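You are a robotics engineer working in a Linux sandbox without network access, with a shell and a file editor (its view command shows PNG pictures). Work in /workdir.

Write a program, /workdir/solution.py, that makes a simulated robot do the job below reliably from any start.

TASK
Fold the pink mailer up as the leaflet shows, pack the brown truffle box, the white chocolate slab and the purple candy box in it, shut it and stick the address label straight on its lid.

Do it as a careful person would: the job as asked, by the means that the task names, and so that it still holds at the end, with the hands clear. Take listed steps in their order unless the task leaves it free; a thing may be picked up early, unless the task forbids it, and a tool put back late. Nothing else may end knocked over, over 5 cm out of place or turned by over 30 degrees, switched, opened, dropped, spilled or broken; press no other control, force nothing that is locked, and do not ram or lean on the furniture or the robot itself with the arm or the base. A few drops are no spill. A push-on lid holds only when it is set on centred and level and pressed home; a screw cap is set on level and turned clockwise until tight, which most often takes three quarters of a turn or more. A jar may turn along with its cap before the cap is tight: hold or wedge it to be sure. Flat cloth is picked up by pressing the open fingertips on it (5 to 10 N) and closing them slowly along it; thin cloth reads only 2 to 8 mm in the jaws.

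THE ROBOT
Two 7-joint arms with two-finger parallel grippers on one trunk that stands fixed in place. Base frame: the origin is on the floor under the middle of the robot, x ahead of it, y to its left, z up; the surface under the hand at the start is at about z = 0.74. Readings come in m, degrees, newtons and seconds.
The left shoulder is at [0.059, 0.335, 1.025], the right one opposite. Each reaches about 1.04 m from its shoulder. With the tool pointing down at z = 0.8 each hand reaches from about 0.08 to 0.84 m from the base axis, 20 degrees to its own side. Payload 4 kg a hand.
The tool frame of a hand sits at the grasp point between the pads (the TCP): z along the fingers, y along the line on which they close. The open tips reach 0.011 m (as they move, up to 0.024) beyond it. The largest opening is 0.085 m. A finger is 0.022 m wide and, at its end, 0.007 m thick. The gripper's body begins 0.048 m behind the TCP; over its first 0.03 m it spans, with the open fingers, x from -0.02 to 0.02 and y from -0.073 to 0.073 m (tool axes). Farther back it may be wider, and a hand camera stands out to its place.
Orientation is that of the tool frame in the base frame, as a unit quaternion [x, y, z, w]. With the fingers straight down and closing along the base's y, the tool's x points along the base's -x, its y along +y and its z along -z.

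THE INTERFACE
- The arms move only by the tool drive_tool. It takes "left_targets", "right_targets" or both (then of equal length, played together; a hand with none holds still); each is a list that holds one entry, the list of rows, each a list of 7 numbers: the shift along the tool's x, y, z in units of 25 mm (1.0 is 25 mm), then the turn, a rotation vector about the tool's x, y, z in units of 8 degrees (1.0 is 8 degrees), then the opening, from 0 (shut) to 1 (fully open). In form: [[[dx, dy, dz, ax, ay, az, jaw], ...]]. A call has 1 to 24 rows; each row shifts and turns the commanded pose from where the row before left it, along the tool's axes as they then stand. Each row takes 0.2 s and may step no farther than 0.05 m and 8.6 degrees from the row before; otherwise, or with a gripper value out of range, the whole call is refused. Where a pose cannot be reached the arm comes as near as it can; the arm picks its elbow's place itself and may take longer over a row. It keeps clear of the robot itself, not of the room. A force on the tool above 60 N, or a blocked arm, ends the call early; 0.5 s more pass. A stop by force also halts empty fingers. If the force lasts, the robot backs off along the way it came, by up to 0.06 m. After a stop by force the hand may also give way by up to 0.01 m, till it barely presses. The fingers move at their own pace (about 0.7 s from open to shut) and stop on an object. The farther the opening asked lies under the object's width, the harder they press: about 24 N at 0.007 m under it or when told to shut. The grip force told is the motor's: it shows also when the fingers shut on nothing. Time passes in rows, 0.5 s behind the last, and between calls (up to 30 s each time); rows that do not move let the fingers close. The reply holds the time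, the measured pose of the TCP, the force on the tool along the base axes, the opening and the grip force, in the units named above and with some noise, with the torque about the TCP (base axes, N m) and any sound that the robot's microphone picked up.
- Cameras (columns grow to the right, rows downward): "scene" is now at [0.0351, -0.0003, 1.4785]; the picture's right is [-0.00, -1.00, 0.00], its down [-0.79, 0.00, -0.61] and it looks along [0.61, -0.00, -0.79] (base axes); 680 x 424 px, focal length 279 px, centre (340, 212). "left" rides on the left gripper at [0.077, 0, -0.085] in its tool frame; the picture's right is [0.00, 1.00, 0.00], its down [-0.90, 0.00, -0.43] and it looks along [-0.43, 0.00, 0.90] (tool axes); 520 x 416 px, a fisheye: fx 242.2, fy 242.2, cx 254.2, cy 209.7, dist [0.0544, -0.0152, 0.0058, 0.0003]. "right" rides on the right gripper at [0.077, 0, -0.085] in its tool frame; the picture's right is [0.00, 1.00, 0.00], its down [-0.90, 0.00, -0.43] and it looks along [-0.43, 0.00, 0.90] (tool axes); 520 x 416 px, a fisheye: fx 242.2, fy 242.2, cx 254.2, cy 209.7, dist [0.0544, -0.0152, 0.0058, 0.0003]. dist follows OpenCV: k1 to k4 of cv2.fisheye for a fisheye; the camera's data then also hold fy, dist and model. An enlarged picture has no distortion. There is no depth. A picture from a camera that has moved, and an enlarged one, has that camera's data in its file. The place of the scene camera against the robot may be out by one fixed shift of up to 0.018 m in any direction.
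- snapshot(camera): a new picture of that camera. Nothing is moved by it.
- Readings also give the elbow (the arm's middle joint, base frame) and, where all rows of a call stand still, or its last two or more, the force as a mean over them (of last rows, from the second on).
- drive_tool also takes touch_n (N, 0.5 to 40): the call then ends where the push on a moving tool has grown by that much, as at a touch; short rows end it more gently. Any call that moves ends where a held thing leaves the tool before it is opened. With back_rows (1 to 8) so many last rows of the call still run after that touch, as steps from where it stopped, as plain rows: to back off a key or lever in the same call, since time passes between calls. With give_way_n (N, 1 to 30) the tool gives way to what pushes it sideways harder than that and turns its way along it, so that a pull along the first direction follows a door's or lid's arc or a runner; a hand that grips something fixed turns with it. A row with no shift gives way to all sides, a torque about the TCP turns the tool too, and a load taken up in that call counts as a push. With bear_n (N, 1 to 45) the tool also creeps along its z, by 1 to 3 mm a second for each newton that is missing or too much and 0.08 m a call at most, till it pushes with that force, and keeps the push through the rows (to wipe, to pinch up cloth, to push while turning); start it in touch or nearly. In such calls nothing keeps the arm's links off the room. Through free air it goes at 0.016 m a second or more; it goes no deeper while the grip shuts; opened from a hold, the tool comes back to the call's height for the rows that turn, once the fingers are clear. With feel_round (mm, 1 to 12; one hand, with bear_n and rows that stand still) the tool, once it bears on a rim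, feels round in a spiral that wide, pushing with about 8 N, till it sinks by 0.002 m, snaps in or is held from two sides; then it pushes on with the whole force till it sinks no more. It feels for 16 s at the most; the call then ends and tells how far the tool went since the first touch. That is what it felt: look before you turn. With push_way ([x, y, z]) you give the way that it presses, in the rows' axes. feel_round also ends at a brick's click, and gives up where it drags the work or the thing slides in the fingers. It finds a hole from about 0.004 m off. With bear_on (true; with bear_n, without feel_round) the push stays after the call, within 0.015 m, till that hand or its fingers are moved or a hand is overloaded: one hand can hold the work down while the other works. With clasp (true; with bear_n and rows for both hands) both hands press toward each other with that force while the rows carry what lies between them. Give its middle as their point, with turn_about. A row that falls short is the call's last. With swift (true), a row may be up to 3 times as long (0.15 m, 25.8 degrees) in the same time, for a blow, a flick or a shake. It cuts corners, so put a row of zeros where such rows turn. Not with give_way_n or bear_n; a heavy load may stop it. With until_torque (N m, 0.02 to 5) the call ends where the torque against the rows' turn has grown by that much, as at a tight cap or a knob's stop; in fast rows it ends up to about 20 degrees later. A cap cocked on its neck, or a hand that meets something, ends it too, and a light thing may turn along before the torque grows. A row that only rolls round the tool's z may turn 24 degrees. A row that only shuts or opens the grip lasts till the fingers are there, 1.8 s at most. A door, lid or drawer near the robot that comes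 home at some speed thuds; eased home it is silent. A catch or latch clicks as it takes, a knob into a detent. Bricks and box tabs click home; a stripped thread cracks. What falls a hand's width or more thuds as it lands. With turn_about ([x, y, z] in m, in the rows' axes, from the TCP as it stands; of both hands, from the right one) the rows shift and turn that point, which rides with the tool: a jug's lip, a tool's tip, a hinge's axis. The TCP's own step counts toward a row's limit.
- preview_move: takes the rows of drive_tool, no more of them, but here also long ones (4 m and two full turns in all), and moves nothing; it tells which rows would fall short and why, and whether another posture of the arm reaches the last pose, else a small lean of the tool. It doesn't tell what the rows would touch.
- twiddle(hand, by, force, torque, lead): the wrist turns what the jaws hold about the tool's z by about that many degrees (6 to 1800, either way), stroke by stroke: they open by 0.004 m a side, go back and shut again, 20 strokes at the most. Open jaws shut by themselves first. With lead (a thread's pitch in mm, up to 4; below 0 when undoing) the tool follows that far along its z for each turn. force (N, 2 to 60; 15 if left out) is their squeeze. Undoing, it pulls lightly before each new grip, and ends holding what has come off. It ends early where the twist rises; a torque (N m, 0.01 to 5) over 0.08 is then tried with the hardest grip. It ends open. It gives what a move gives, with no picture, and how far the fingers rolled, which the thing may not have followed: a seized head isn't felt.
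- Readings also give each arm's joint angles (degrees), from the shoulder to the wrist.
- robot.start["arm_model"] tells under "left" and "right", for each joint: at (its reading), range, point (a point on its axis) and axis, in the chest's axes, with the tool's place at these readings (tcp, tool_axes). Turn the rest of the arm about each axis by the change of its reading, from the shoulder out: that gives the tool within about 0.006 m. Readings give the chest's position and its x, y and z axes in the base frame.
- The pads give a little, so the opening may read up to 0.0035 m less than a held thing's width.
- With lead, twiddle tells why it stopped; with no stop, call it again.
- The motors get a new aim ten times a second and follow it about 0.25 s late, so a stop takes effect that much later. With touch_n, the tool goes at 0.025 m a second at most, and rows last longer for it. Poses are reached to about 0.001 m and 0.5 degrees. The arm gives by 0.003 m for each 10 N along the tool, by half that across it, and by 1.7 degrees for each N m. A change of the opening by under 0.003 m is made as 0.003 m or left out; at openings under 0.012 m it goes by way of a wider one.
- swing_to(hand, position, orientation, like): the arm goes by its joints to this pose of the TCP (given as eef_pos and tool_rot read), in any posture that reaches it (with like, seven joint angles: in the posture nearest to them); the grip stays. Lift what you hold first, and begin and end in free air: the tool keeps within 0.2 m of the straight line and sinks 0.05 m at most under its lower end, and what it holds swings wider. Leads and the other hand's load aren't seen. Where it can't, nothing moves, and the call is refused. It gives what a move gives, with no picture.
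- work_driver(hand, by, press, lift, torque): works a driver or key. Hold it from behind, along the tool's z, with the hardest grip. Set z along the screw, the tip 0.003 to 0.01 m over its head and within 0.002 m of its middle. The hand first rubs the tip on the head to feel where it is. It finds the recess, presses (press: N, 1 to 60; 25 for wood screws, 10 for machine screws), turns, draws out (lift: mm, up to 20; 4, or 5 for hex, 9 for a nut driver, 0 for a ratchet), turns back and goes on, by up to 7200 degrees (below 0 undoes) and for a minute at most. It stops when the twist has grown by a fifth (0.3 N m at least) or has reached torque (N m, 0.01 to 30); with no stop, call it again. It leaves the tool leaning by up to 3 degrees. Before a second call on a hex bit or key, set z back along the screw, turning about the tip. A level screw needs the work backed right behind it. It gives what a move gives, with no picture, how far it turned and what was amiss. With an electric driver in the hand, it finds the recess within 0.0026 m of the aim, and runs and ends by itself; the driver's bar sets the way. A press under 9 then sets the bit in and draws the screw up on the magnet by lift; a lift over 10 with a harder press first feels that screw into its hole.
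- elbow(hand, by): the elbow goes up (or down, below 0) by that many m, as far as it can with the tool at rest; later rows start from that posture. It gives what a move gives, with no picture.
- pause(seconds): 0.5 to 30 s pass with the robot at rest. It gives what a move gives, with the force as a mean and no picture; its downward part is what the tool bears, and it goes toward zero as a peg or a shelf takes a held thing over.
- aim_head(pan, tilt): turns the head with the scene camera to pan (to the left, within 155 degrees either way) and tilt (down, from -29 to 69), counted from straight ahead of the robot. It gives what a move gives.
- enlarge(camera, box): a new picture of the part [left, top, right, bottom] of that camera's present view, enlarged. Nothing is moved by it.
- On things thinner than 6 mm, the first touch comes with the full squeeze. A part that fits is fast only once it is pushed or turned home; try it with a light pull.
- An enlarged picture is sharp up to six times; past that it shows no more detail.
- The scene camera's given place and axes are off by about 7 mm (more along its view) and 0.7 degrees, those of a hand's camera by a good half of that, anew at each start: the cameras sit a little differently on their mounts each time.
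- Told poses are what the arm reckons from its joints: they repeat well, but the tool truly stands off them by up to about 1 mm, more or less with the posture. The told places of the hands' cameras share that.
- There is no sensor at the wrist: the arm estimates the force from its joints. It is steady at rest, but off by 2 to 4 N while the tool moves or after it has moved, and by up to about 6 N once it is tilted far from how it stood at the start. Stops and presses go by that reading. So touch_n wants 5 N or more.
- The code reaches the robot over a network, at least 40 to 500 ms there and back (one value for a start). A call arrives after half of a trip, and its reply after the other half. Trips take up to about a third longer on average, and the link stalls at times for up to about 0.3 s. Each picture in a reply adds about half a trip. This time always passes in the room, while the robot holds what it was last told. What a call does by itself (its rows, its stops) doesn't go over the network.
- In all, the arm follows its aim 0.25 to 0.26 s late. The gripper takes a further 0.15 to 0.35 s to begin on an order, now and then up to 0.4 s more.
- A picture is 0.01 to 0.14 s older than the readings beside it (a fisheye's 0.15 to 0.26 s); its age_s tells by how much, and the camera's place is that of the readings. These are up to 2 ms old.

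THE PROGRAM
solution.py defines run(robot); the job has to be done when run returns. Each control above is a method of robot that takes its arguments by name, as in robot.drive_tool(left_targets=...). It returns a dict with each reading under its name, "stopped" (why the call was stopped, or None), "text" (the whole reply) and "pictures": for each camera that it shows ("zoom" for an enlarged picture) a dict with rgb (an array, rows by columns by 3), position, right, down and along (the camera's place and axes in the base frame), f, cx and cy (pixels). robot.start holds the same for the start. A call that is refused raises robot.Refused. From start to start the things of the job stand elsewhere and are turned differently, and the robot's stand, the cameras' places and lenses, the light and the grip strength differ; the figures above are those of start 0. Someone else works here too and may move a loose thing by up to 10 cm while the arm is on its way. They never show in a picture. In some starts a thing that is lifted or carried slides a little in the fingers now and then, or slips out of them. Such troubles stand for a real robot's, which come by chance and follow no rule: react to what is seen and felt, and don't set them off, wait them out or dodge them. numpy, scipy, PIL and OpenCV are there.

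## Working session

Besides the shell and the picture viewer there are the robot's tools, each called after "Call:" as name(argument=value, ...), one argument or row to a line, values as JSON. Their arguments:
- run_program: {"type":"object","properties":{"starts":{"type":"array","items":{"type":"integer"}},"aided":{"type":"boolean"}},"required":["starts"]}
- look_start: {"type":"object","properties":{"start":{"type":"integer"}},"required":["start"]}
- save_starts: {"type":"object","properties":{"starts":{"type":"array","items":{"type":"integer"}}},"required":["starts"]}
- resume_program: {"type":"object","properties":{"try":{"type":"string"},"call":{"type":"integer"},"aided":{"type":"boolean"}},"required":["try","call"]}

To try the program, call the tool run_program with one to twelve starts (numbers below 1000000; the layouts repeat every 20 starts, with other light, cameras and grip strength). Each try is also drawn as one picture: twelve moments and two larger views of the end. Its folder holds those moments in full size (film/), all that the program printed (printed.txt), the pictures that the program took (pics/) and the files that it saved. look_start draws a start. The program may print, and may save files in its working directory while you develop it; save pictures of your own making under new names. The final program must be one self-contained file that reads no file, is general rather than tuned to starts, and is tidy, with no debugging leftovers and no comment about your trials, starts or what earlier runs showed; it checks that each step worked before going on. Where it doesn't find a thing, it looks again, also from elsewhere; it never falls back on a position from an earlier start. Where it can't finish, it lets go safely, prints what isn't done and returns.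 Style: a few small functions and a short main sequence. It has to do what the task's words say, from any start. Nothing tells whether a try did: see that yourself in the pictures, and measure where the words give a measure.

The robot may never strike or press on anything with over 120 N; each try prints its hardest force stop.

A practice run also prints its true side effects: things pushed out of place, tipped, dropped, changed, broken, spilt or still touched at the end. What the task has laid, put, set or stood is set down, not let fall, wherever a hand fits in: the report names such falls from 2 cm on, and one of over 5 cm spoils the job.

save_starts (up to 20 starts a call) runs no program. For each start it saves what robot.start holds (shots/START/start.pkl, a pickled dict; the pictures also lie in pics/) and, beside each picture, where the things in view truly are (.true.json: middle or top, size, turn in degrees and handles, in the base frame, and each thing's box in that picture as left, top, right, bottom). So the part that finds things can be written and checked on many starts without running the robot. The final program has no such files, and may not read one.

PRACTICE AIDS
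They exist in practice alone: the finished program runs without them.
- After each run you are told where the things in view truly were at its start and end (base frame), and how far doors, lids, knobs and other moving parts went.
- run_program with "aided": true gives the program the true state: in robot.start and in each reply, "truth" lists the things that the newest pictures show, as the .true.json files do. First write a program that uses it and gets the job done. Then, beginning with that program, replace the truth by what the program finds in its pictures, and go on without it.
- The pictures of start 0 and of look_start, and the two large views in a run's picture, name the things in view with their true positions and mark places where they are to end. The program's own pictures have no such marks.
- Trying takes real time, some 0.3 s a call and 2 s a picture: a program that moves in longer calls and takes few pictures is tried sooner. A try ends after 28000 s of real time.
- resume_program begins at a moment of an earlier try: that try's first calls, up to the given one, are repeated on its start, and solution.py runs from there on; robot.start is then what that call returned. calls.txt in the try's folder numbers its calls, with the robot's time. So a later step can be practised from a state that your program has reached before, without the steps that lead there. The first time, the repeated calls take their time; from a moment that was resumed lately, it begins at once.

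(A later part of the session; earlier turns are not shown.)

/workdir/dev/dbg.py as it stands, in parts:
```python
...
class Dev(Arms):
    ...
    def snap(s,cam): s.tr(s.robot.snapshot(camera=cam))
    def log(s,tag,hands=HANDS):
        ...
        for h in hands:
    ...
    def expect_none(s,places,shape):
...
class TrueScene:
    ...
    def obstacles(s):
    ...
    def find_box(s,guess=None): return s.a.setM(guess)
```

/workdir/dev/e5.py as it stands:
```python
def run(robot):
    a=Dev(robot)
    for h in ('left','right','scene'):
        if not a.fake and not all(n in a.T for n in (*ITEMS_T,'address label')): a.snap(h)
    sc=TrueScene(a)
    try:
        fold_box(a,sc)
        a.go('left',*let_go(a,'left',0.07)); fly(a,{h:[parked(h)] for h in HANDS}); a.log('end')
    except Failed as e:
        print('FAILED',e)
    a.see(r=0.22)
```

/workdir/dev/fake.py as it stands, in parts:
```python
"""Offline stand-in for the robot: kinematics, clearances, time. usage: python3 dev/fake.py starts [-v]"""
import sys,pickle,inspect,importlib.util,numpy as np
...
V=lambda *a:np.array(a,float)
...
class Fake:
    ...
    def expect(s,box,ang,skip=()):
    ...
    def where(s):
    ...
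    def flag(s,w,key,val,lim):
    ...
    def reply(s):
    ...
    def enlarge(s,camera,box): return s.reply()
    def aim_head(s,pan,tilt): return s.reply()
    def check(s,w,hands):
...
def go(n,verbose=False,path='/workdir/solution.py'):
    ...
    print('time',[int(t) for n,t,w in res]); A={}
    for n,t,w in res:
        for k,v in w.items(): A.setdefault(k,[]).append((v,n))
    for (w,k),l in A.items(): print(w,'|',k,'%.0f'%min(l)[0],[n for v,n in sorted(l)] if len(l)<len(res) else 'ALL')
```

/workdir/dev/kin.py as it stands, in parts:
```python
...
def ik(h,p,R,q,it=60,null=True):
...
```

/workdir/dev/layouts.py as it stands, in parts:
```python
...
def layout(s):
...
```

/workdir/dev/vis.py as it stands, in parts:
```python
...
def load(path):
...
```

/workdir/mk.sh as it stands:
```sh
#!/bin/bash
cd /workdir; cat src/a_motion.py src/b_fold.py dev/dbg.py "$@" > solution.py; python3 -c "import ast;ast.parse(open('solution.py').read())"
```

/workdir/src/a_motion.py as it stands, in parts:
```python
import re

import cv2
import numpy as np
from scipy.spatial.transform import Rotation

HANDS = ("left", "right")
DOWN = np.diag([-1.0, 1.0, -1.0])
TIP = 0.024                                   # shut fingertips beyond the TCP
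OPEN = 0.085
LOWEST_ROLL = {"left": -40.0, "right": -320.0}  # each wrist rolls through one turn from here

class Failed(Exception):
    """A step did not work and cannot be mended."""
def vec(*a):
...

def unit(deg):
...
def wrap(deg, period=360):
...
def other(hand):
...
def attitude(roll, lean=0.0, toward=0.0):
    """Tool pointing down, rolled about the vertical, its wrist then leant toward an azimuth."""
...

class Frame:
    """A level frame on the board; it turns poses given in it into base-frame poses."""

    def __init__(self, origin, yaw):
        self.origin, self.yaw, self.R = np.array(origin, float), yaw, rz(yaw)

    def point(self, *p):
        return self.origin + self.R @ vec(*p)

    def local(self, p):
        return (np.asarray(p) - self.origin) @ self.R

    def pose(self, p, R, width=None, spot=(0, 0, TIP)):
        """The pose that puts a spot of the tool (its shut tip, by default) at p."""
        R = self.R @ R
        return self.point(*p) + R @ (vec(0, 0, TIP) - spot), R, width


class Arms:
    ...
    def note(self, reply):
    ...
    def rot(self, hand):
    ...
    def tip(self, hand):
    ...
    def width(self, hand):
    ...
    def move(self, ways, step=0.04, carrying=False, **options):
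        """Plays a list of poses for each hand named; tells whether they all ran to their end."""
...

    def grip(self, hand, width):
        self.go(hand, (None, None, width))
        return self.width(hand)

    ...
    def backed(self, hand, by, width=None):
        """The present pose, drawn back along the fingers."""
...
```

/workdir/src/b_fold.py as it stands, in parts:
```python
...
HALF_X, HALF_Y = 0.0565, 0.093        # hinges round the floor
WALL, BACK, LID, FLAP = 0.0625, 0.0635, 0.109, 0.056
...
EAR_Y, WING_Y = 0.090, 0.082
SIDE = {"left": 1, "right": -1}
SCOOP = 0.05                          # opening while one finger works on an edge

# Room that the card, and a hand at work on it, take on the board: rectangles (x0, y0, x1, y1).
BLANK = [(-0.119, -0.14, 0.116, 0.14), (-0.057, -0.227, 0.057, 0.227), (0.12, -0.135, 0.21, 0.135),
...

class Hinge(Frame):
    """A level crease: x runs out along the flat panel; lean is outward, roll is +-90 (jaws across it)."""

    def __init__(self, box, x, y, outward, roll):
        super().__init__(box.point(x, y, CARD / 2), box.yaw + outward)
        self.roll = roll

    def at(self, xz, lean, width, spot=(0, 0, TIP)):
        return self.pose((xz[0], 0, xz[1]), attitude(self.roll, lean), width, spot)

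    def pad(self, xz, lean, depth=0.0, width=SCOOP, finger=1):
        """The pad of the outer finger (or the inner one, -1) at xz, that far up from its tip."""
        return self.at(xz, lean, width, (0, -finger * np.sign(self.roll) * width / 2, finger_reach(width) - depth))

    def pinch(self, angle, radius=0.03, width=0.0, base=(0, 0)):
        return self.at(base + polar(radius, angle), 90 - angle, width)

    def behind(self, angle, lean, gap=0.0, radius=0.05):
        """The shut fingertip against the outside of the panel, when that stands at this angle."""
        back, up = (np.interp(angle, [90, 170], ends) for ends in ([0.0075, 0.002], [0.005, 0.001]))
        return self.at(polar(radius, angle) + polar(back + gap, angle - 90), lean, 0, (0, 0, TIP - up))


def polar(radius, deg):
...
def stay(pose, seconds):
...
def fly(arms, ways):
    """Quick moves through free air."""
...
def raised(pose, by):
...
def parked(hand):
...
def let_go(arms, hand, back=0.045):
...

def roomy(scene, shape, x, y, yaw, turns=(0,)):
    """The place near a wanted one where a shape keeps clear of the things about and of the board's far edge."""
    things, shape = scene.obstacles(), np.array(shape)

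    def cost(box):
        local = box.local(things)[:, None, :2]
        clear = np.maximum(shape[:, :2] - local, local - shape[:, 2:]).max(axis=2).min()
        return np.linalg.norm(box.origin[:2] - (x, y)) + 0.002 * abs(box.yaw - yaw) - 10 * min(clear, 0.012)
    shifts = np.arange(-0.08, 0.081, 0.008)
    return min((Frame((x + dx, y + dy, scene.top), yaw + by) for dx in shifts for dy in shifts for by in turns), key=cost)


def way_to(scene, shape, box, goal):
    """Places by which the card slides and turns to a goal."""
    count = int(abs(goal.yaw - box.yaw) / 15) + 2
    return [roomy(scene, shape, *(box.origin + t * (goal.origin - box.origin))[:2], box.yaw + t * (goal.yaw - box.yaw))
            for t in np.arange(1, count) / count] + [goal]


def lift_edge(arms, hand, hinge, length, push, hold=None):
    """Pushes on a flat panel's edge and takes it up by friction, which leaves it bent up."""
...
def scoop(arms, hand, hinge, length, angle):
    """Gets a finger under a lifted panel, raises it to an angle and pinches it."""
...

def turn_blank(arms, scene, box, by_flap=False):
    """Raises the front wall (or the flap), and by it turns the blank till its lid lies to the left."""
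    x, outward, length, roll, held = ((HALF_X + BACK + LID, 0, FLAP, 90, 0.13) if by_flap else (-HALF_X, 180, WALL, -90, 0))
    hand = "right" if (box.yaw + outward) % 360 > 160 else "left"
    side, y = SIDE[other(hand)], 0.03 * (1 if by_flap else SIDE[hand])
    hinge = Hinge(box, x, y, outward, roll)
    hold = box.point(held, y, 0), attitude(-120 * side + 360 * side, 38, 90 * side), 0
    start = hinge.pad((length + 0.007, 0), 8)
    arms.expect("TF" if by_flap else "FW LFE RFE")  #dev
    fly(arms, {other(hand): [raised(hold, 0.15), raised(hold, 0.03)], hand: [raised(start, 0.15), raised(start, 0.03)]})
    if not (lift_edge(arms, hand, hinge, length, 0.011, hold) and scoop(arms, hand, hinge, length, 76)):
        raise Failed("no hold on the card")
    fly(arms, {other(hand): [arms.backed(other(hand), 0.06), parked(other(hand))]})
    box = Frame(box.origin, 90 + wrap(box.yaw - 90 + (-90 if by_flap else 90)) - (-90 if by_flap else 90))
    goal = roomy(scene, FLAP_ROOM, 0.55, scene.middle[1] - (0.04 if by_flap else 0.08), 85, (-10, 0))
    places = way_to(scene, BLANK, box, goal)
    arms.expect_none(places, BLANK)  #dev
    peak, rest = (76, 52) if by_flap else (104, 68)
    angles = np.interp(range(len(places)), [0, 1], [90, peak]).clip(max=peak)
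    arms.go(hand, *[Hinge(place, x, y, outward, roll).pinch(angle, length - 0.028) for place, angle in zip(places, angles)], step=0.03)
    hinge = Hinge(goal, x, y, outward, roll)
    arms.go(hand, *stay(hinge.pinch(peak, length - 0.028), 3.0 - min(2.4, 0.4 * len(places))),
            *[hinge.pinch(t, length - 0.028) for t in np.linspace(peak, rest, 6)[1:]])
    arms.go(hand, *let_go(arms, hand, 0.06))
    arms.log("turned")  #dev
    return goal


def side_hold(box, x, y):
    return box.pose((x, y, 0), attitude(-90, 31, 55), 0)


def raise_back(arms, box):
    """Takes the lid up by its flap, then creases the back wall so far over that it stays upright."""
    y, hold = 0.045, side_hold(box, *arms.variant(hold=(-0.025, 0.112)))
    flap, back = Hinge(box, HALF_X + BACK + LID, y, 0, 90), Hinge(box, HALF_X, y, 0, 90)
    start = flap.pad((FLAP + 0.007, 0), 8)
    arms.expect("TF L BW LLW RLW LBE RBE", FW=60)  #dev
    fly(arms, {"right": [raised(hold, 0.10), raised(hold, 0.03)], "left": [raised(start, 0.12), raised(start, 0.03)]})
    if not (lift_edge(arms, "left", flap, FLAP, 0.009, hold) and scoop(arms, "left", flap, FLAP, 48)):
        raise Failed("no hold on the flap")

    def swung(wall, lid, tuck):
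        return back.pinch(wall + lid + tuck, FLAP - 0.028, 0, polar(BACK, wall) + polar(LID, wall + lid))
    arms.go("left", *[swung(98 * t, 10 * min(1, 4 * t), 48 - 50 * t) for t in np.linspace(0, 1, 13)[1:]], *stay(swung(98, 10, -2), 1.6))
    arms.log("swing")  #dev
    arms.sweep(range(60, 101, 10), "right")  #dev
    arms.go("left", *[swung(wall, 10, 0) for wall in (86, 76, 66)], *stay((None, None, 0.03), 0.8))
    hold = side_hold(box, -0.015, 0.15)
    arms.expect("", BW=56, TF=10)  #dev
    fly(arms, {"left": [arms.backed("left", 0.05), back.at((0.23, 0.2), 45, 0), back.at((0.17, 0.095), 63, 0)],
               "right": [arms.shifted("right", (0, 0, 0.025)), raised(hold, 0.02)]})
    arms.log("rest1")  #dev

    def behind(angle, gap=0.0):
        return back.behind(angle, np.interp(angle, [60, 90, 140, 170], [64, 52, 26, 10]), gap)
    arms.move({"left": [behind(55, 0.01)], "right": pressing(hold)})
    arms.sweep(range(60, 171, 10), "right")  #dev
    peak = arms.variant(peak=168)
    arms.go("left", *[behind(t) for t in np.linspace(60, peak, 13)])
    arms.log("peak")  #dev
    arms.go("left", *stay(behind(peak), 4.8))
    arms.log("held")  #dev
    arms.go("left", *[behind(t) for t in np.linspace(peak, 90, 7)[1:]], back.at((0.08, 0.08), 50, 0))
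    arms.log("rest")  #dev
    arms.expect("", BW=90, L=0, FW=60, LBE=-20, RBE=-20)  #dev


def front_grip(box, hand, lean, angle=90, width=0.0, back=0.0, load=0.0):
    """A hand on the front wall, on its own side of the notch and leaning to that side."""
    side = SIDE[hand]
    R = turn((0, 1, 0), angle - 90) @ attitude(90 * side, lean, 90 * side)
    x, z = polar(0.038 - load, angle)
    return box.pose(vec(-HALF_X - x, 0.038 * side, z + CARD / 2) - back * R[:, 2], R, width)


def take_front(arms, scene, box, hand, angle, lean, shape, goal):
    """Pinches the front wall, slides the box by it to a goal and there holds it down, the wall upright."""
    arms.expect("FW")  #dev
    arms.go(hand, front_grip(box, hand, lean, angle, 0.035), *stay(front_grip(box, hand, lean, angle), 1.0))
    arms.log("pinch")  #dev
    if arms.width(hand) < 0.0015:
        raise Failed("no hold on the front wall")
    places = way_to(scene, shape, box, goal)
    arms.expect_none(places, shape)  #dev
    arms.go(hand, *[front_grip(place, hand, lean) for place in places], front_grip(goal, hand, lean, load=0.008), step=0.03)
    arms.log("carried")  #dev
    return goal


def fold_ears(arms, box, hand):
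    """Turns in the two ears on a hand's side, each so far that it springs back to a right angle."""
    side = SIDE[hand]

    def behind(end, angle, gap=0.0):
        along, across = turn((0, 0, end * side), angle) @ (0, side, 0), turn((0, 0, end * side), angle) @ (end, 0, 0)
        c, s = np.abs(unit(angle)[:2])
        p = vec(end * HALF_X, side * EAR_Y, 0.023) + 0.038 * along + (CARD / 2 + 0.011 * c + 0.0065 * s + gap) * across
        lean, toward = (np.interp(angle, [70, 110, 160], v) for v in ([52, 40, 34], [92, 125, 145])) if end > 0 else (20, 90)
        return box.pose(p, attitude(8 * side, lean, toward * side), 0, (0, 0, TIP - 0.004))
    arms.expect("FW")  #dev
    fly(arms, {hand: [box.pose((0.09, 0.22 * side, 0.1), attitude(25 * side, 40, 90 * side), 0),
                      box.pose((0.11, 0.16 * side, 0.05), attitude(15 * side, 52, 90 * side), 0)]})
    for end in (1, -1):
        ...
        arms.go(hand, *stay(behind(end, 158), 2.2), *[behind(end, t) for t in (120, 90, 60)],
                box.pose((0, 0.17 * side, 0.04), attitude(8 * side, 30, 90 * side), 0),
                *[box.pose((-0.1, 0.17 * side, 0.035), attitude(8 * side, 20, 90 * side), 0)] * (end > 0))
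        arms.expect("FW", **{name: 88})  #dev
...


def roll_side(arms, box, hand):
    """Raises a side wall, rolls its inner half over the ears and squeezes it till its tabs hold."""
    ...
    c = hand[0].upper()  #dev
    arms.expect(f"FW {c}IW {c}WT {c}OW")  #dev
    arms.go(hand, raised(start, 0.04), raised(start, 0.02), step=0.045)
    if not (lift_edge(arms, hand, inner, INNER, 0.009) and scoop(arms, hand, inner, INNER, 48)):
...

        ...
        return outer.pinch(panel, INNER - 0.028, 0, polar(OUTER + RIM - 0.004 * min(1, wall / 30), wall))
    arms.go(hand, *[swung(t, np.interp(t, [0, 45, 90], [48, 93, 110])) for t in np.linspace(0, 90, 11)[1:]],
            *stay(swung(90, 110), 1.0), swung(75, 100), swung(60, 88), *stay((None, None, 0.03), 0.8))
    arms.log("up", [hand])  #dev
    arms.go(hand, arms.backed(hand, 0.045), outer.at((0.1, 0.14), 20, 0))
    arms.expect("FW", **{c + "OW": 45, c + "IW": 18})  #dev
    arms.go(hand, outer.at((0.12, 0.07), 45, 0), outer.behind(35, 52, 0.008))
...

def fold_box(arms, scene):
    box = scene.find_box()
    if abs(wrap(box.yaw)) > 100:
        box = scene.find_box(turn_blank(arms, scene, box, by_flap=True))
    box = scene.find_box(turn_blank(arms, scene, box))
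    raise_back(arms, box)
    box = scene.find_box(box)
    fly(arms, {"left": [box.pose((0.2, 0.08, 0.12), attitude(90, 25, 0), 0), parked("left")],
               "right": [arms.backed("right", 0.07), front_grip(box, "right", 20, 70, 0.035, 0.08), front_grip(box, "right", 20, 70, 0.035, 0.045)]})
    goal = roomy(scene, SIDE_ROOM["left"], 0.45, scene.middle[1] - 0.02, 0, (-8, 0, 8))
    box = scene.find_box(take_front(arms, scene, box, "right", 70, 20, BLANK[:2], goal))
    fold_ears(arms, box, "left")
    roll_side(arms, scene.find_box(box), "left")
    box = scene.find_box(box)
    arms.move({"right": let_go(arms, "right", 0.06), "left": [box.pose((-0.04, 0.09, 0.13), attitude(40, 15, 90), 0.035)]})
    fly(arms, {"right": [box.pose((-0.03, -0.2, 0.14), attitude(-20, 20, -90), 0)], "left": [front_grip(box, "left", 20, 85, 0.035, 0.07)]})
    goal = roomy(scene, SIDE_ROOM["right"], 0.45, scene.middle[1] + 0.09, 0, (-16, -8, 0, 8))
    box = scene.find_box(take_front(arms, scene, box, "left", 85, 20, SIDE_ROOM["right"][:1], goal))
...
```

```bash
cd /workdir; python3 - <<'E'
import pickle
print({tuple(round(x,3) for x in pickle.load(open(f'shots/{s}/start.pkl','rb'))['chest position']) for s in range(20)})
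s=open('src/a_motion.py').read()
s=s.replace('''LOWEST_ROLL =''','''SIDE = {"left": 1, "right": -1}
LOWEST_ROLL =''')
s=s.replace('''class Frame:''','''def strain(hand, wrist):
    """How far a wrist is from the span of distances to its shoulder in which the arm moves freely."""
    reach = np.linalg.norm(wrist - (0.059, 0.335 * SIDE[hand], 1.025))
    return max(0.29 - reach, 0, reach - 0.69)


def wrist_at(pose):
    return pose[0] - 0.334 * pose[1][:, 2]


class Frame:''')
open('src/a_motion.py','w').write(s)
s=open('src/b_fold.py').read()
s=s.replace('SIDE = {"left": 1, "right": -1}\n','')
a=s.index('# Room that'); b=s.index('class Hinge')
s=s[:a]+'''HOME = Frame((0, 0, 0), 0)

# Room that the card, and a hand at work on it, take on the board: rectangles (x0, y0, x1, y1).
BLANK = [(-0.1, -0.14, 0.116, 0.14), (-0.057, -0.227, 0.057, 0.227), (0.12, -0.135, 0.21, 0.135),
         (0.2, -0.078, 0.285, 0.078)]
FLAP_ROOM = BLANK + [(0.28, 0.03, 0.335, 0.06), (-0.16, -0.12, -0.1, 0.0)]
SIDE_ROOM = {"left": [(-0.057, -0.227, 0.057, 0.227), (-0.035, 0.2, -0.005, 0.278), (-0.11, 0.09, 0.11, 0.19)],
             "right": [(-0.057, -0.227, 0.057, 0.1), (-0.05, -0.36, 0.01, -0.2), (-0.11, -0.31, 0.13, -0.09)]}


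'''+s[b:]
a=s.index('def roomy'); b=s.index('def way_to')
s=s[:a]+'''def roomy(scene, shape, x, y, yaw, turns=(0,), poses=()):
    """The place near a wanted one where a shape keeps clear of the things about and the hands reach their poses."""
    things, shape = scene.obstacles(), np.array(shape)

    def cost(box):
        local = box.local(things)[:, None, :2]
        clear = np.maximum(shape[:, :2] - local, local - shape[:, 2:]).max(axis=2).min()
        short = sum(strain(hand, box.point(*wrist_at(pose))) + max(0, scene.middle[0] - 0.215 - box.point(*pose[0])[0])
                    for hand, pose in poses)
        return np.linalg.norm(box.origin[:2] - (x, y)) + 0.002 * abs(box.yaw - yaw) + 4 * short - 12 * min(clear, 0.012)
    shifts = np.arange(-0.1, 0.101, 0.01)
    return min((Frame((x + dx, y + dy, scene.top), yaw + by) for dx in shifts for dy in shifts for by in turns), key=cost)


'''+s[b:]
a=s.index('def turn_blank'); b=s.index('def raise_back')
s=s[:a]+'''def side_hold(box, x, y):
    """The right hand's shut tip on the near side panel, leaning out, and toward the lid if it is short of room."""
    poses = [box.pose((x, y, 0), attitude(-90, lean, toward), 0) for lean, toward in ((26, 90), (28, 70), (31, 55))]
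    return min(poses, key=lambda pose: strain("right", wrist_at(pose)))


def swung_lid(box, wall, lid, flap):
    """The hand that pinches the flap, for angles of the back wall, the lid and the flap."""
    return Hinge(box, HALF_X, 0.045, 0, 90).pinch(wall + lid + flap, FLAP - 0.028, 0, polar(BACK, wall) + polar(LID, wall + lid))


def turn_blank(arms, scene, box):
    """Raises the front wall, and by it turns the blank till its lid lies to the left."""
    box = Frame(box.origin, 90 + wrap(box.yaw - 90))
    hand = min(HANDS[::-1], key=lambda hand: strain(hand, wrist_at(Hinge(box, -HALF_X, 0, 180, 90).pad((WALL, 0), 20)))
               + 0.01 * (hand == "right" and not -20 < box.yaw < 120))
    roll = min((-90, 90), key=lambda roll: max(abs(yaw + 180 + roll - 360 * (hand == "right" or roll > 0) - 150 * SIDE[hand])
                                               for yaw in (box.yaw, 90)))
    holder, y = other(hand), 0.03 * SIDE[hand]
    toward = box.yaw + np.clip(wrap(90 * SIDE[holder] - box.yaw), -90, 90)
    hold = box.point(0.01, y, 0) + 0.01 * unit(toward), attitude(toward, 50, toward), 0
    hinge = Hinge(box, -HALF_X, y, 180, roll)
    start = hinge.pad((WALL + 0.007, 0), 8)
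    arms.expect("FW LFE RFE")  #dev
    fly(arms, {holder: [raised(hold, 0.12), raised(hold, 0.03)], hand: [raised(start, 0.15), raised(start, 0.03)]})
    if not (lift_edge(arms, hand, hinge, WALL, 0.011, hold) and scoop(arms, hand, hinge, WALL, 76)):
        raise Failed("no hold on the front wall")
    fly(arms, {holder: [arms.backed(holder, 0.06), parked(holder)]})
    poses = [("left", swung_lid(HOME, 92, 10, -2)), ("right", HOME.pose((-0.015, 0.15, 0), attitude(-90, 28, 70))),
             ("right", front_grip(HOME, "right", 70)), (hand, Hinge(HOME, -HALF_X, y, 180, roll).pinch(88))]
    goal = roomy(scene, FLAP_ROOM, 0.55, scene.middle[1] - 0.06, 90, (-20, -10, 0, 10), poses)
    places = way_to(scene, BLANK, box, goal)
    arms.expect_none(places, BLANK)  #dev

    def pinch(place, angle):
        return Hinge(place, -HALF_X, y, 180, roll).pinch(angle, WALL - 0.028)
    arms.go(hand, pinch(box, 104), *[pinch(place, 104) for place in places], *stay(pinch(goal, 104), 2.6 - 0.4 * len(places)),
            pinch(goal, 88), *stay((None, None, 0.03), 0.8), raised(pinch(goal, 88)[:2] + (0.03,), 0.06), step=0.03)
    arms.log("turned")  #dev
    return Frame(goal.point(0.015, 0, 0), goal.yaw)


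'''+s[b:]
s=s.replace('''
    def swung(wall, lid, tuck):
        return back.pinch(wall + lid + tuck, FLAP - 0.028, 0, polar(BACK, wall) + polar(LID, wall + lid))
    arms.go("left", *[swung(98 * t, 10 * min(1, 4 * t), 48 - 50 * t) for t in np.linspace(0, 1, 13)[1:]], *stay(swung(98, 10, -2), 1.6))
''','''    arms.go("left", *[swung_lid(box, 92 * t, 10 * min(1, 4 * t), 48 - 50 * t) for t in np.linspace(0, 1, 13)[1:]],
            *stay(swung_lid(box, 92, 10, -2), 2.0))
''').replace('[swung(wall, 10, 0) for wall in (86, 76, 66)]','[swung_lid(box, wall, 10, 0) for wall in (82, 73, 64)]').replace('range(60, 101, 10)','(60,75,92)')
s=s.replace('hold=(-0.025, 0.112)','hold=(-0.03, 0.115)')
s=s.replace('''fly(arms, {"right": [raised(hold, 0.10), raised(hold, 0.03)], "left": [raised(start, 0.12), raised(start, 0.03)]})''','''fly(arms, {"right": [raised(hold, 0.10), raised(hold, 0.03)], "left": [raised(start, 0.12), raised(start, 0.03)]})''')
s=s.replace('def front_grip(box, hand, lean, angle=90,','def front_grip(box, hand, angle=90,').replace('attitude(90 * side, lean, 90 * side)\n    x, z','attitude(90 * side, 23, 90 * side)\n    x, z').replace('0.038 * side, z','0.048 * side, z')
a=s.index('def take_front'); b=s.index('def fold_ears')
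s=s[:a]+'''def take_front(arms, scene, box, hand, angle):
    """Pinches the front wall, slides the box by it to where the other hand has room, and holds it down there."""
    side, worker = SIDE[hand], other(hand)
    arms.expect("FW")  #dev
    arms.go(hand, front_grip(box, hand, angle, 0.035), *stay(front_grip(box, hand, angle), 1.0))
    arms.log("pinch")  #dev
    if arms.width(hand) < 0.0015:
        raise Failed("no hold on the front wall")
    poses = [(hand, front_grip(HOME, hand)), (worker, HOME.pose((0.02, -0.06 * side, 0.02), attitude(0, 34, -145 * side))),
             (worker, HOME.pose((-0.09, -0.12 * side, 0.02), attitude(0, 20, -90 * side))),
             (worker, HOME.pose((-0.02, -0.08 * side, 0.1), attitude(0, 14, 90 * side)))]
    goal = roomy(scene, SIDE_ROOM[worker], 0.45, scene.middle[1] + 0.035 + 0.055 * side, -6 * side, (0, -9 * side, 6 * side), poses)
    shape = BLANK[:2] if hand == "right" else SIDE_ROOM[worker][:1]
    places = way_to(scene, shape, box, goal)
    arms.expect_none(places, shape)  #dev
    arms.go(hand, *[front_grip(place, hand) for place in places], front_grip(goal, hand, load=0.008), step=0.03)
    arms.log("carried")  #dev
    return goal


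'''+s[b:]
s=s.replace('attitude(25 * side, 40, 90 * side)','attitude(35 * side, 40, 90 * side)').replace('attitude(15 * side, 52, 90 * side)','attitude(20 * side, 52, 90 * side)')
s=s.replace('[48, 93, 110]','[48, 90, 105]').replace('swung(90, 110), 1.0), swung(75, 100), swung(60, 88)','swung(90, 105), 1.0), swung(75, 96), swung(60, 85)')
s=s.replace('arms.expect(f"FW {c}IW {c}WT {c}OW")  #dev\n    arms.go(hand, *[outer.behind','arms.expect(f"FW {c}IW {c}WT {c}OW {c}FE")  #dev\n    arms.go(hand, *[outer.behind').replace('''arms.expect("FW", **{c + "OW": 45''','''arms.expect(f"FW {c}IW", **{c + "OW": 45''')
a=s.index('def fold_box')
s=s[:a]+'''def fold_box(arms, scene):
    box = scene.find_box(turn_blank(arms, scene, scene.find_box()))
    raise_back(arms, box)
    box = scene.find_box(box)
    fly(arms, {"left": [box.pose((0.2, 0.08, 0.12), attitude(90, 25, 0), 0), parked("left")],
               "right": [arms.backed("right", 0.07), front_grip(box, "right", 70, 0.035, 0.08), front_grip(box, "right", 70, 0.035, 0.045)]})
    box = scene.find_box(take_front(arms, scene, box, "right", 70))
    fold_ears(arms, box, "left")
    roll_side(arms, scene.find_box(box), "left")
    box = scene.find_box(box)
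    arms.move({"right": let_go(arms, "right", 0.06), "left": [box.pose((-0.04, 0.09, 0.13), attitude(40, 15, 90), 0.035)]})
    fly(arms, {"right": [box.pose((-0.03, -0.2, 0.14), attitude(-20, 20, -90), 0)], "left": [front_grip(box, "left", 85, 0.035, 0.07)]})
    box = scene.find_box(take_front(arms, scene, box, "left", 85))
    fold_ears(arms, box, "right")
    roll_side(arms, scene.find_box(box), "right")
    return scene.find_box(box)
'''
open('src/b_fold.py','w').write(s)
s=open('dev/fake.py').read()
a=s.index("    for n,t,w in res:\n")
s=s[:a]+'''    import re
    for n,t,w in res:
        bad=0
        for (wh,k),v in w.items():
            A.setdefault((wh if '-l' in sys.argv else re.sub(r':\\d+','',wh),k),{}).setdefault(n,[]).append((v,wh))
            bad+='IK' in k and v<-60 or 'j2' in k and v<-20
            if bad>1: break
    for (w,k),l in list(A.items())[:40]:
        o=sorted((min(v),n) for n,v in l.items())
        print(o[0][0][1],'|',k,'%.0f'%o[0][0][0],[n for v,n in o] if len(l)<len(res) else 'ALL')
'''
open('dev/fake.py','w').write(s)
E
./mk.sh dev/e5.py; time python3 dev/fake.py all 2>&1 | cut -c1-150
```

```text
{(-0.0, 0.0, 1.025)}
time [178, 177, 179, 175, 180, 183, 180, 183, 178, 176, 184, 176, 185, 179, 174, 179, 177, 177, 180, 176]
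turn_blank:314/lift_edge:270 | left low -1 [8, 2, 13, 16, 4, 6, 18, 0, 17, 15, 9]
raise_back:353 | left link-L 2 [15, 14, 9, 3, 19, 11, 0, 2, 17, 13, 4, 6, 16, 18, 8]
fold_ears:404 | left j7 margin 1 [8, 9, 15, 4, 0, 18]
top:547 | left link-LWT 2 [8, 4, 6, 18, 13, 16, 14, 0, 9, 19, 3, 2, 17, 15, 11]
top:547 | left link-LIW 2 [8, 4, 6, 18, 13, 16, 0, 14, 9, 19, 3, 2, 17, 15, 11]
turn_blank:313 | left j2 -75 [1]
turn_blank:313 | left j1 margin 0 [1]
turn_blank:313 | left IK -232 [10, 5, 7, 12, 1]
turn_blank:314/lift_edge:270 | left j1 margin 0 [1]
turn_blank:314/lift_edge:270 | left j2 -79 [1]
turn_blank:314/lift_edge:270 | right low -1 [14, 11, 3, 19]
raise_back:340 | arms 103 [11, 3]
sweep60 | arms 103 [11, 3]
sweep75 | arms 103 [11, 3]
sweep92 | arms 103 [11, 3]
raise_back:338/scoop:282 | left knuckle-brown truffle box 2 [4]
turn_blank:313 | left j7 margin 0 [5, 7, 10, 12]
turn_blank:314/lift_edge:270 | left IK -146 [10, 5, 7, 12]
raise_back:338/scoop:282 | left knuckle-white chocolate slab 5 [6]
turn_blank:314/lift_edge:270 | left link-BW -1 [17, 9]
roll_side:426/scoop:282 | left link-white chocolate slab 6 [14]
fold_ears:409 | right j4 margin 2 [14]
top:547 | right link-TF 2 [14]
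turn_blank:314/lift_edge:270 | right link-BW -1 [19]
real	1m17.916s
user	2m27.208s
sys	0m4.768s
```

```bash
cd /workdir; python3 - <<'E'
import pickle,numpy as np
for s in range(20):
    st=pickle.load(open(f'shots/{s}/start.pkl','rb'))
    print(s,*[ (np.round(st[h+'_eef_pos'],2).tolist(),np.round(st[h+'_joint angles']).astype(int).tolist()) for h in ('left','right')],np.round(st['left_tool_rot'],1))
print(st['arm_model']['left']['range'] if 'range' in st['arm_model']['left'] else st['arm_model']['left'])
E
python3 dev/fake.py 7 -v | head -5;python3 dev/fake.py 1 -v | head -5; cat dev/kin.py
```

```text
0 ([0.49, 0.23, 1.03], [-12, 24, -38, 84, 15, 78, 153]) ([0.44, -0.12, 1.05], [2, 22, -39, 84, 14, 79, 139]) [-0.  1.  0. -0.]
1 ([0.46, 0.28, 1.07], [135, -45, 80, 88, 44, 99, 129]) ([0.45, -0.11, 1.06], [7, 22, -33, 81, 12, 80, 140]) [0. 1. 0. 0.]
2 ([0.47, 0.27, 1.03], [-30, 26, -59, 88, 23, 78, 149]) ([0.51, -0.18, 1.02], [-10, 31, -47, 80, 22, 79, 143]) [-0.  1. -0.  0.]
3 ([0.44, 0.12, 1.06], [5, 22, -35, 81, 12, 81, 140]) ([0.5, -0.21, 1.04], [-20, 32, -60, 80, 27, 84, 141]) [0. 1. 0. 0.]
4 ([0.42, 0.2, 1.08], [-11, 13, -39, 88, 8, 82, 151]) ([0.52, -0.15, 1.02], [-2, 32, -40, 75, 20, 80, 142]) [0. 1. 0. 0.]
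5 ([0.5, 0.38, 1.08], [30, 24, 58, 80, -20, 87, -154]) ([0.44, -0.13, 1.08], [5, 19, -33, 80, 10, 84, 143]) [0. 1. 0. 0.]
6 ([0.5, 0.28, 1.07], [-28, 27, -55, 79, 22, 85, 154]) ([0.52, -0.14, 0.99], [4, 32, -31, 78, 16, 74, 145]) [0. 1. 0. 0.]
7 ([0.53, 0.35, 0.98], [34, 33, 60, 88, -29, 76, -151]) ([0.53, -0.14, 1.01], [1, 33, -38, 74, 20, 79, 142]) [0. 1. 0. 0.]
8 ([0.46, 0.28, 1.07], [-25, 18, -44, 86, 13, 81, 161]) ([0.38, -0.03, 1.06], [41, 18, -4, 82, 1, 80, 135]) [0. 1. 0. 0.]
9 ([0.49, 0.24, 1.07], [-7, 19, -26, 81, 9, 82, 161]) ([0.53, -0.13, 1.01], [6, 33, -31, 74, 16, 78, 144]) [0. 1. 0. 0.]
10 ([0.49, 0.36, 1.01], [23, 22, 39, 92, -14, 72, -161]) ([0.44, -0.13, 1.07], [1, 20, -37, 82, 12, 82, 142]) [0. 1. 0. 0.]
11 ([0.42, 0.19, 1.06], [0, 13, -27, 90, 6, 79, 152]) ([0.51, -0.2, 1.04], [-17, 32, -58, 79, 27, 83, 140]) [ 0.  1.  0. -0.]
12 ([0.49, 0.38, 1.02], [30, 24, 55, 91, -20, 76, -152]) ([0.46, -0.06, 1.08], [8, 29, -46, 70, 20, 89, 130]) [-0.  1.  0.  0.]
13 ([0.45, 0.31, 1.04], [-48, 38, -89, 93, 38, 87, 137]) ([0.45, -0.08, 1.09], [17, 23, -23, 72, 9, 87, 140]) [-0.  1.  0.  0.]
14 ([0.5, 0.22, 1.06], [-7, 23, -33, 78, 12, 82, 155]) ([0.42, -0.19, 1.07], [-15, 16, -48, 89, 12, 80, 146]) [0. 1. 0. 0.]
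15 ([0.41, 0.21, 1.09], [-22, 12, -49, 88, 9, 84, 152]) ([0.45, -0.09, 1.03], [13, 24, -29, 82, 12, 76, 138]) [-0.  1.  0.  0.]
16 ([0.47, 0.27, 1.01], [-32, 28, -60, 92, 25, 75, 148]) ([0.51, -0.19, 0.99], [-13, 34, -51, 84, 26, 75, 140]) [0. 1. 0. 0.]
17 ([0.48, 0.26, 1.06], [-29, 25, -58, 84, 21, 83, 150]) ([0.51, -0.19, 1.03], [-13, 31, -51, 80, 24, 80, 143]) [-0.  1.  0.  0.]
18 ([0.54, 0.32, 1.0], [-29, 33, -50, 81, 26, 78, 158]) ([0.45, -0.09, 1.03], [13, 24, -28, 82, 12, 77, 138]) [0. 1. 0. 0.]
19 ([0.49, 0.24, 1.03], [-20, 26, -49, 86, 20, 77, 150]) ([0.43, -0.15, 1.07], [-5, 19, -42, 84, 12, 82, 143]) [-0.  1. -0.  0.]
[[-175.0, 175.0], [-126.0, 126.0], [-175.0, 175.0], [2.0, 145.0], [-175.0, 175.0], [-117.0, 117.0], [-175.0, 175.0]]
1 7 turn_blank:313 {'left': [34, 51, 23, 120, -100, 65, -175], 'right': [63, 30, 13, 124, 0, 22, -142]}
2 9 turn_blank:314/lift_edge:270 {'left': [-12, 67, -43, 117, -106, 11, -170], 'right': [62, 35, 11, 125, -1, 16, -142]}
3 12 turn_blank:314/lift_edge:271 {'right': [57, 30, 11, 119, 1, 26, -138]}
lift     t12 l 10,-20,-8 F0,0,20 w3.0 r -64,-30,42 F0,0,20 w50.0 | d0,0,1 y0 tilt0 BW=-0
4 16 turn_blank:314/scoop:282 {'right': [68, 31, 20, 124, 3, 18, -144]}
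1 5 turn_blank:313 {'left': [175, -75, 104, 65, 63, 82, -15], 'right': [-19, 60, -36, 101, -42, 30, 127]}
2 6 turn_blank:314/lift_edge:270 {'left': [175, -79, 104, 66, 66, 80, -17], 'right': [-19, 66, -36, 100, -42, 27, 131]}
3 9 turn_blank:314/lift_edge:271 {'left': [175, -80, 92, 68, 72, 88, -24]}
lift     t9 l -64,30,42 F0,0,20 w50.0 r 18,37,-8 F0,0,20 w3.0 | d0,0,1 y0 tilt0 BW=-0
4 12 turn_blank:314/scoop:282 {'left': [175, -82, 92, 66, 68, 87, -19]}
import pickle, numpy as np
from scipy.spatial.transform import Rotation as Rot
AM=pickle.load(open('/workdir/shots/0/start.pkl','rb'))['arm_model']
CH=np.array([0,0,1.0249])
def rod(a,t):
    K=np.array([[0,-a[2],a[1]],[a[2],0,-a[0]],[-a[1],a[0],0]]); return np.eye(3)+np.sin(t)*K+(1-np.cos(t))*K@K
def fk(h,q):
    m=AM[h]; R=np.eye(3); t=np.zeros(3); P=[];A=[]
    for p,a,q0,qi in zip(np.array(m['point']),np.array(m['axis']),m['at'],q):
        a=a/np.linalg.norm(a); P.append(R@p+t+CH); A.append(R@a)
        Q=rod(a,np.radians(qi-q0)); t=t+R@(p-Q@p); R=R@Q
    return R@np.array(m['tcp'])+t+CH, R@np.array(m['tool_axes']).T, np.array(P), np.array(A)
def ik(h,p,R,q,it=60,null=True):
    q=np.array(q,float); lo,hi=np.array(AM[h]['range']).T
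    for _ in range(it):
        c,Rc,P,A=fk(h,q)
        e=np.r_[p-c,0.3*Rot.from_matrix(R@Rc.T).as_rotvec()]
        J=np.vstack([np.cross(A,c-P).T,0.3*A.T])
        Ji=J.T@np.linalg.inv(J@J.T+1e-4*np.eye(6)); d=Ji@e
        if null:
            m=np.minimum(q-lo,hi-q); g=np.where(m<25,(25-m)/25,0)*np.sign((lo+hi)/2-q)*0.05
            d+=(np.eye(7)-Ji@J)@g
        q=np.clip(q+np.degrees(d*min(1,0.2/(np.abs(d).max()+1e-9))),lo,hi)
        if np.linalg.norm(e)<2e-4 and _>3: break
    return q,np.linalg.norm(e)
```

```bash
cd /workdir
python3 - <<'E'
s=open('src/a_motion.py').read()
s=s.replace('''    def grip(self''','''    def settle(self, hand, pose):
        """Swings a hand to a pose, its arm into the posture from which all later poses can be reached."""
        p, R, _ = pose
        self.note(self.robot.swing_to(hand=hand, position=(p - TIP * R[:, 2]).tolist(),
                                      orientation=Rotation.from_matrix(R).as_quat().tolist(), like=POSTURE))
        self.aim[hand] = (self.tip(hand), self.rot(hand), self.aim[hand][2])

    def grip(self''')
s=s.replace('''LOWEST_ROLL =''','''POSTURE = [-10, 25, -40, 85, 15, 80, 55]      # elbow up and out, wrist far from its stops
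LOWEST_ROLL =''',1)
open('src/a_motion.py','w').write(s)
s=open('dev/fake.py').read()
s=s.replace("    def aim_head(","""    def swing_to(s,hand,position,orientation,like):
        s.p[hand]=V(*position); s.R[hand]=Rot.from_quat(orientation).as_matrix(); s.q[hand],e=kin.ik(hand,s.p[hand],s.R[hand],like); s.t+=3; s.flag(s.where(),'swing IK',-e*1000,-2); return s.reply()
    def aim_head(""")
open('dev/fake.py','w').write(s)
s=open('dev/e5.py').read()
s=s.replace("    sc=TrueScene(a)\n","""    sc=TrueScene(a)
    for h in HANDS:
        a.settle(h,(vec(0.5,0.25*SIDE[h],1.0),attitude(90*SIDE[h],15,90*SIDE[h]),None)); a.log('settled')
    for h in HANDS: a.snap(h)
""")
open('dev/e5.py','w').write(s)
s=open('src/b_fold.py').read()
s=s.replace('attitude(toward, 50, toward)','attitude(toward, 47, toward)').replace("attitude(8 * side, lean, toward * side)","attitude(12 * side, lean, toward * side)").replace("attitude(8 * side, 30","attitude(12 * side, 30").replace("attitude(8 * side, 20","attitude(12 * side, 20")
open('src/b_fold.py','w').write(s)
E
./mk.sh dev/e5.py; time python3 dev/fake.py all 2>&1 | cut -c1-150
```

```text
time [183, 182, 185, 180, 185, 184, 185, 188, 183, 181, 185, 181, 185, 185, 179, 185, 183, 183, 185, 181]
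turn_blank:322/lift_edge:278 | left low 1 [4, 6, 7, 10, 15, 16, 18, 0, 2, 5, 8, 9, 12, 13, 17]
raise_back:361 | left link-L 2 ALL
top:558 | left link-LWT 2 [4, 10, 16, 8, 9, 6, 5, 12, 18, 17, 3, 14, 0, 19, 1, 2, 13, 15, 11]
top:558 | left link-LIW 2 [4, 10, 8, 16, 9, 6, 5, 12, 18, 17, 3, 0, 14, 19, 1, 2, 15, 13, 11]
turn_blank:322/lift_edge:278 | right low 1 [1, 3, 11, 14, 19]
turn_blank:322/lift_edge:278 | right link-BW 1 [1, 19]
raise_back:348 | arms 109 [11, 3]
sweep60 | arms 109 [11, 3]
sweep75 | arms 109 [11, 3]
sweep92 | arms 109 [11, 3]
raise_back:346/scoop:290 | left knuckle-brown truffle box 2 [4]
raise_back:346/scoop:290 | left knuckle-white chocolate slab 5 [6]
top:469 | left IK -13 [7]
top:469 | left j7 margin 0 [7]
fold_ears:417 | left IK -568 [7]
fold_ears:412 | left j6 margin 0 [7]
fold_ears:412 | left elbow z 781 [7]
fold_ears:412 | left j7 margin 0 [7]
fold_ears:412 | left j2 margin 0 [7]
roll_side:434/scoop:290 | left link-white chocolate slab 6 [14]
fold_ears:417 | right j4 margin 2 [14]
top:558 | right link-TF 2 [14]
turn_blank:322/lift_edge:278 | left link-BW 1 [17]
real	1m15.132s
user	2m22.863s
sys	0m5.993s
```

```bash
cd /workdir; python3 dev/fake.py 7 -v | grep -E "^[0-9]+ [0-9]+ " | sed -n 8,24p | cut -c1-150;python3 dev/fake.py 11 -v | grep -E "^[0-9]+ [0-9]+ |^way" | sed -n 6,22p | cut -c1-150
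```

```text
8 34 raise_back:345 {'left': [7, 32, -11, 119, -4, 26, -22], 'right': [20, 43, -44, 131, 93, 52, 53]}
9 35 raise_back:346/lift_edge:278 {'left': [7, 37, -10, 121, -3, 20, -22], 'right': [22, 49, -41, 131, 101, 54, 45]}
10 38 raise_back:346/lift_edge:279 {'left': [12, 32, -9, 116, -4, 28, -26]}
11 41 raise_back:346/scoop:290 {'left': [-44, 58, -49, 127, -15, 9, 17]}
12 46 raise_back:348 {'left': [41, 45, -11, 55, 13, 90, -61]}
13 49 raise_back:352 {'left': [11, 23, -22, 99, -5, 50, -38]}
14 52 raise_back:355 {'left': [-43, 54, -33, 126, -66, 39, 74], 'right': [26, 45, -45, 134, 93, 55, 45]}
15 54 raise_back:361 {'left': [-29, 73, -43, 123, -104, 24, 108], 'right': [27, 50, -43, 134, 99, 57, 39]}
16 57 raise_back:364 {'left': [14, 57, -47, 89, -133, -45, 94]}
17 62 raise_back:366 {'left': [14, 57, -47, 89, -133, -45, 94]}
18 65 raise_back:368 {'left': [-40, 68, -69, 125, -104, -11, 97]}
19 69 top:469 {'left': [-45, 69, -111, 85, -111, -111, 175], 'right': [-4, 77, -66, 36, 37, 103, 164]}
20 71 take_front:385 {'right': [-7, 79, -68, 45, 40, 96, 160]}
21 76 take_front:396 {'right': [-15, 45, -47, 120, 25, 21, 53]}
22 78 fold_ears:412 {'left': [-33, 126, -138, 105, -85, -91, 175]}
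23 83 fold_ears:417 {'left': [29, 41, -16, 127, -36, -26, 162]}
24 89 fold_ears:419 {'left': [-16, 38, -42, 132, 20, 9, 126]}
way [(0.437, -0.147, 50), (0.47, -0.16, 80)]
6 26 turn_blank:333 {'left': [51, 62, -14, 48, 14, 72, -53]}
7 28 turn_blank:333 {'left': [52, 59, -14, 44, 14, 79, -52]}
8 30 raise_back:345 {'left': [7, 40, -21, 104, 9, 37, -20], 'right': [34, 38, -33, 133, 78, 49, 38]}
9 32 raise_back:346/lift_edge:278 {'left': [8, 44, -19, 105, 10, 32, -20], 'right': [36, 45, -30, 134, 87, 49, 28]}
10 35 raise_back:346/lift_edge:279 {'left': [11, 40, -20, 102, 8, 38, -23]}
11 38 raise_back:346/scoop:290 {'left': [-28, 61, -46, 105, -4, 32, 12]}
12 43 raise_back:348 {'left': [47, 48, -18, 50, 20, 91, -51]}
13 45 raise_back:352 {'left': [13, 32, -31, 87, 2, 57, -30]}
14 48 raise_back:355 {'left': [-35, 65, -47, 102, -27, 45, 36], 'right': [40, 41, -34, 133, 76, 51, 32]}
15 49 raise_back:361 {'left': [-22, 78, -52, 104, -32, 24, 40], 'right': [42, 46, -32, 133, 82, 51, 25]}
16 52 raise_back:364 {'left': [48, 49, 4, 84, -18, 42, -23]}
17 58 raise_back:366 {'left': [48, 49, 4, 84, -18, 42, -23]}
18 60 raise_back:368 {'left': [-16, 54, -41, 106, -36, 32, 30]}
19 64 top:469 {'left': [-19, 25, -16, 86, 7, 71, 48], 'right': [-31, 66, -63, 75, 28, 79, 148]}
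20 66 take_front:385 {'right': [-30, 68, -61, 80, 30, 72, 146]}
way [(0.469, -0.143, 68), (0.45, -0.13, 6)]
```

```bash
cd /workdir; python3 - <<'E'
s=open('src/b_fold.py').read()
s=s.replace('''    fly(arms, {"left": [box.pose((0.2, 0.08, 0.12), attitude(90, 25, 0), 0), parked("left")],
               "right": [arms.backed("right", 0.07), front_grip(box, "right", 70, 0.035, 0.08), front_grip(box, "right", 70, 0.035, 0.045)]})
''','''    fly(arms, {"left": [box.pose((0.24, 0.06, 0.16), attitude(90, 25, 0), 0)],
               "right": [arms.backed("right", 0.07), front_grip(box, "right", 70, 0.035, 0.08), front_grip(box, "right", 70, 0.035, 0.045)]})
    arms.settle("left", parked("left"))
''')
open('src/b_fold.py','w').write(s)
import sys; sys.path.insert(0,'dev')
from layouts import layout
import numpy as np
k=lambda n:tuple(float(x) for x in np.round(layout(n)['brown truffle box']['centre'][:2],2))
open('dev/e5.py','a').write('VARIANTS=%r\n'%{k(4):dict(hold=(-0.015,0.15)),k(7):dict(hold=(-0.015,0.15)),k(0):dict(peak=146),k(19):dict(peak=156)})
E
./mk.sh dev/e5.py; python3 dev/fake.py 7,19 2>&1 | cut -c1-150
```

```text
time [189, 184]
turn_blank:322/lift_edge:278 | left low 1 [7]
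raise_back:361 | left link-L 2 ALL
top:559 | left link-LWT 2 ALL
top:559 | left link-LIW 2 ALL
turn_blank:322/lift_edge:278 | right low 1 [19]
turn_blank:322/lift_edge:278 | right link-BW 1 [19]
```

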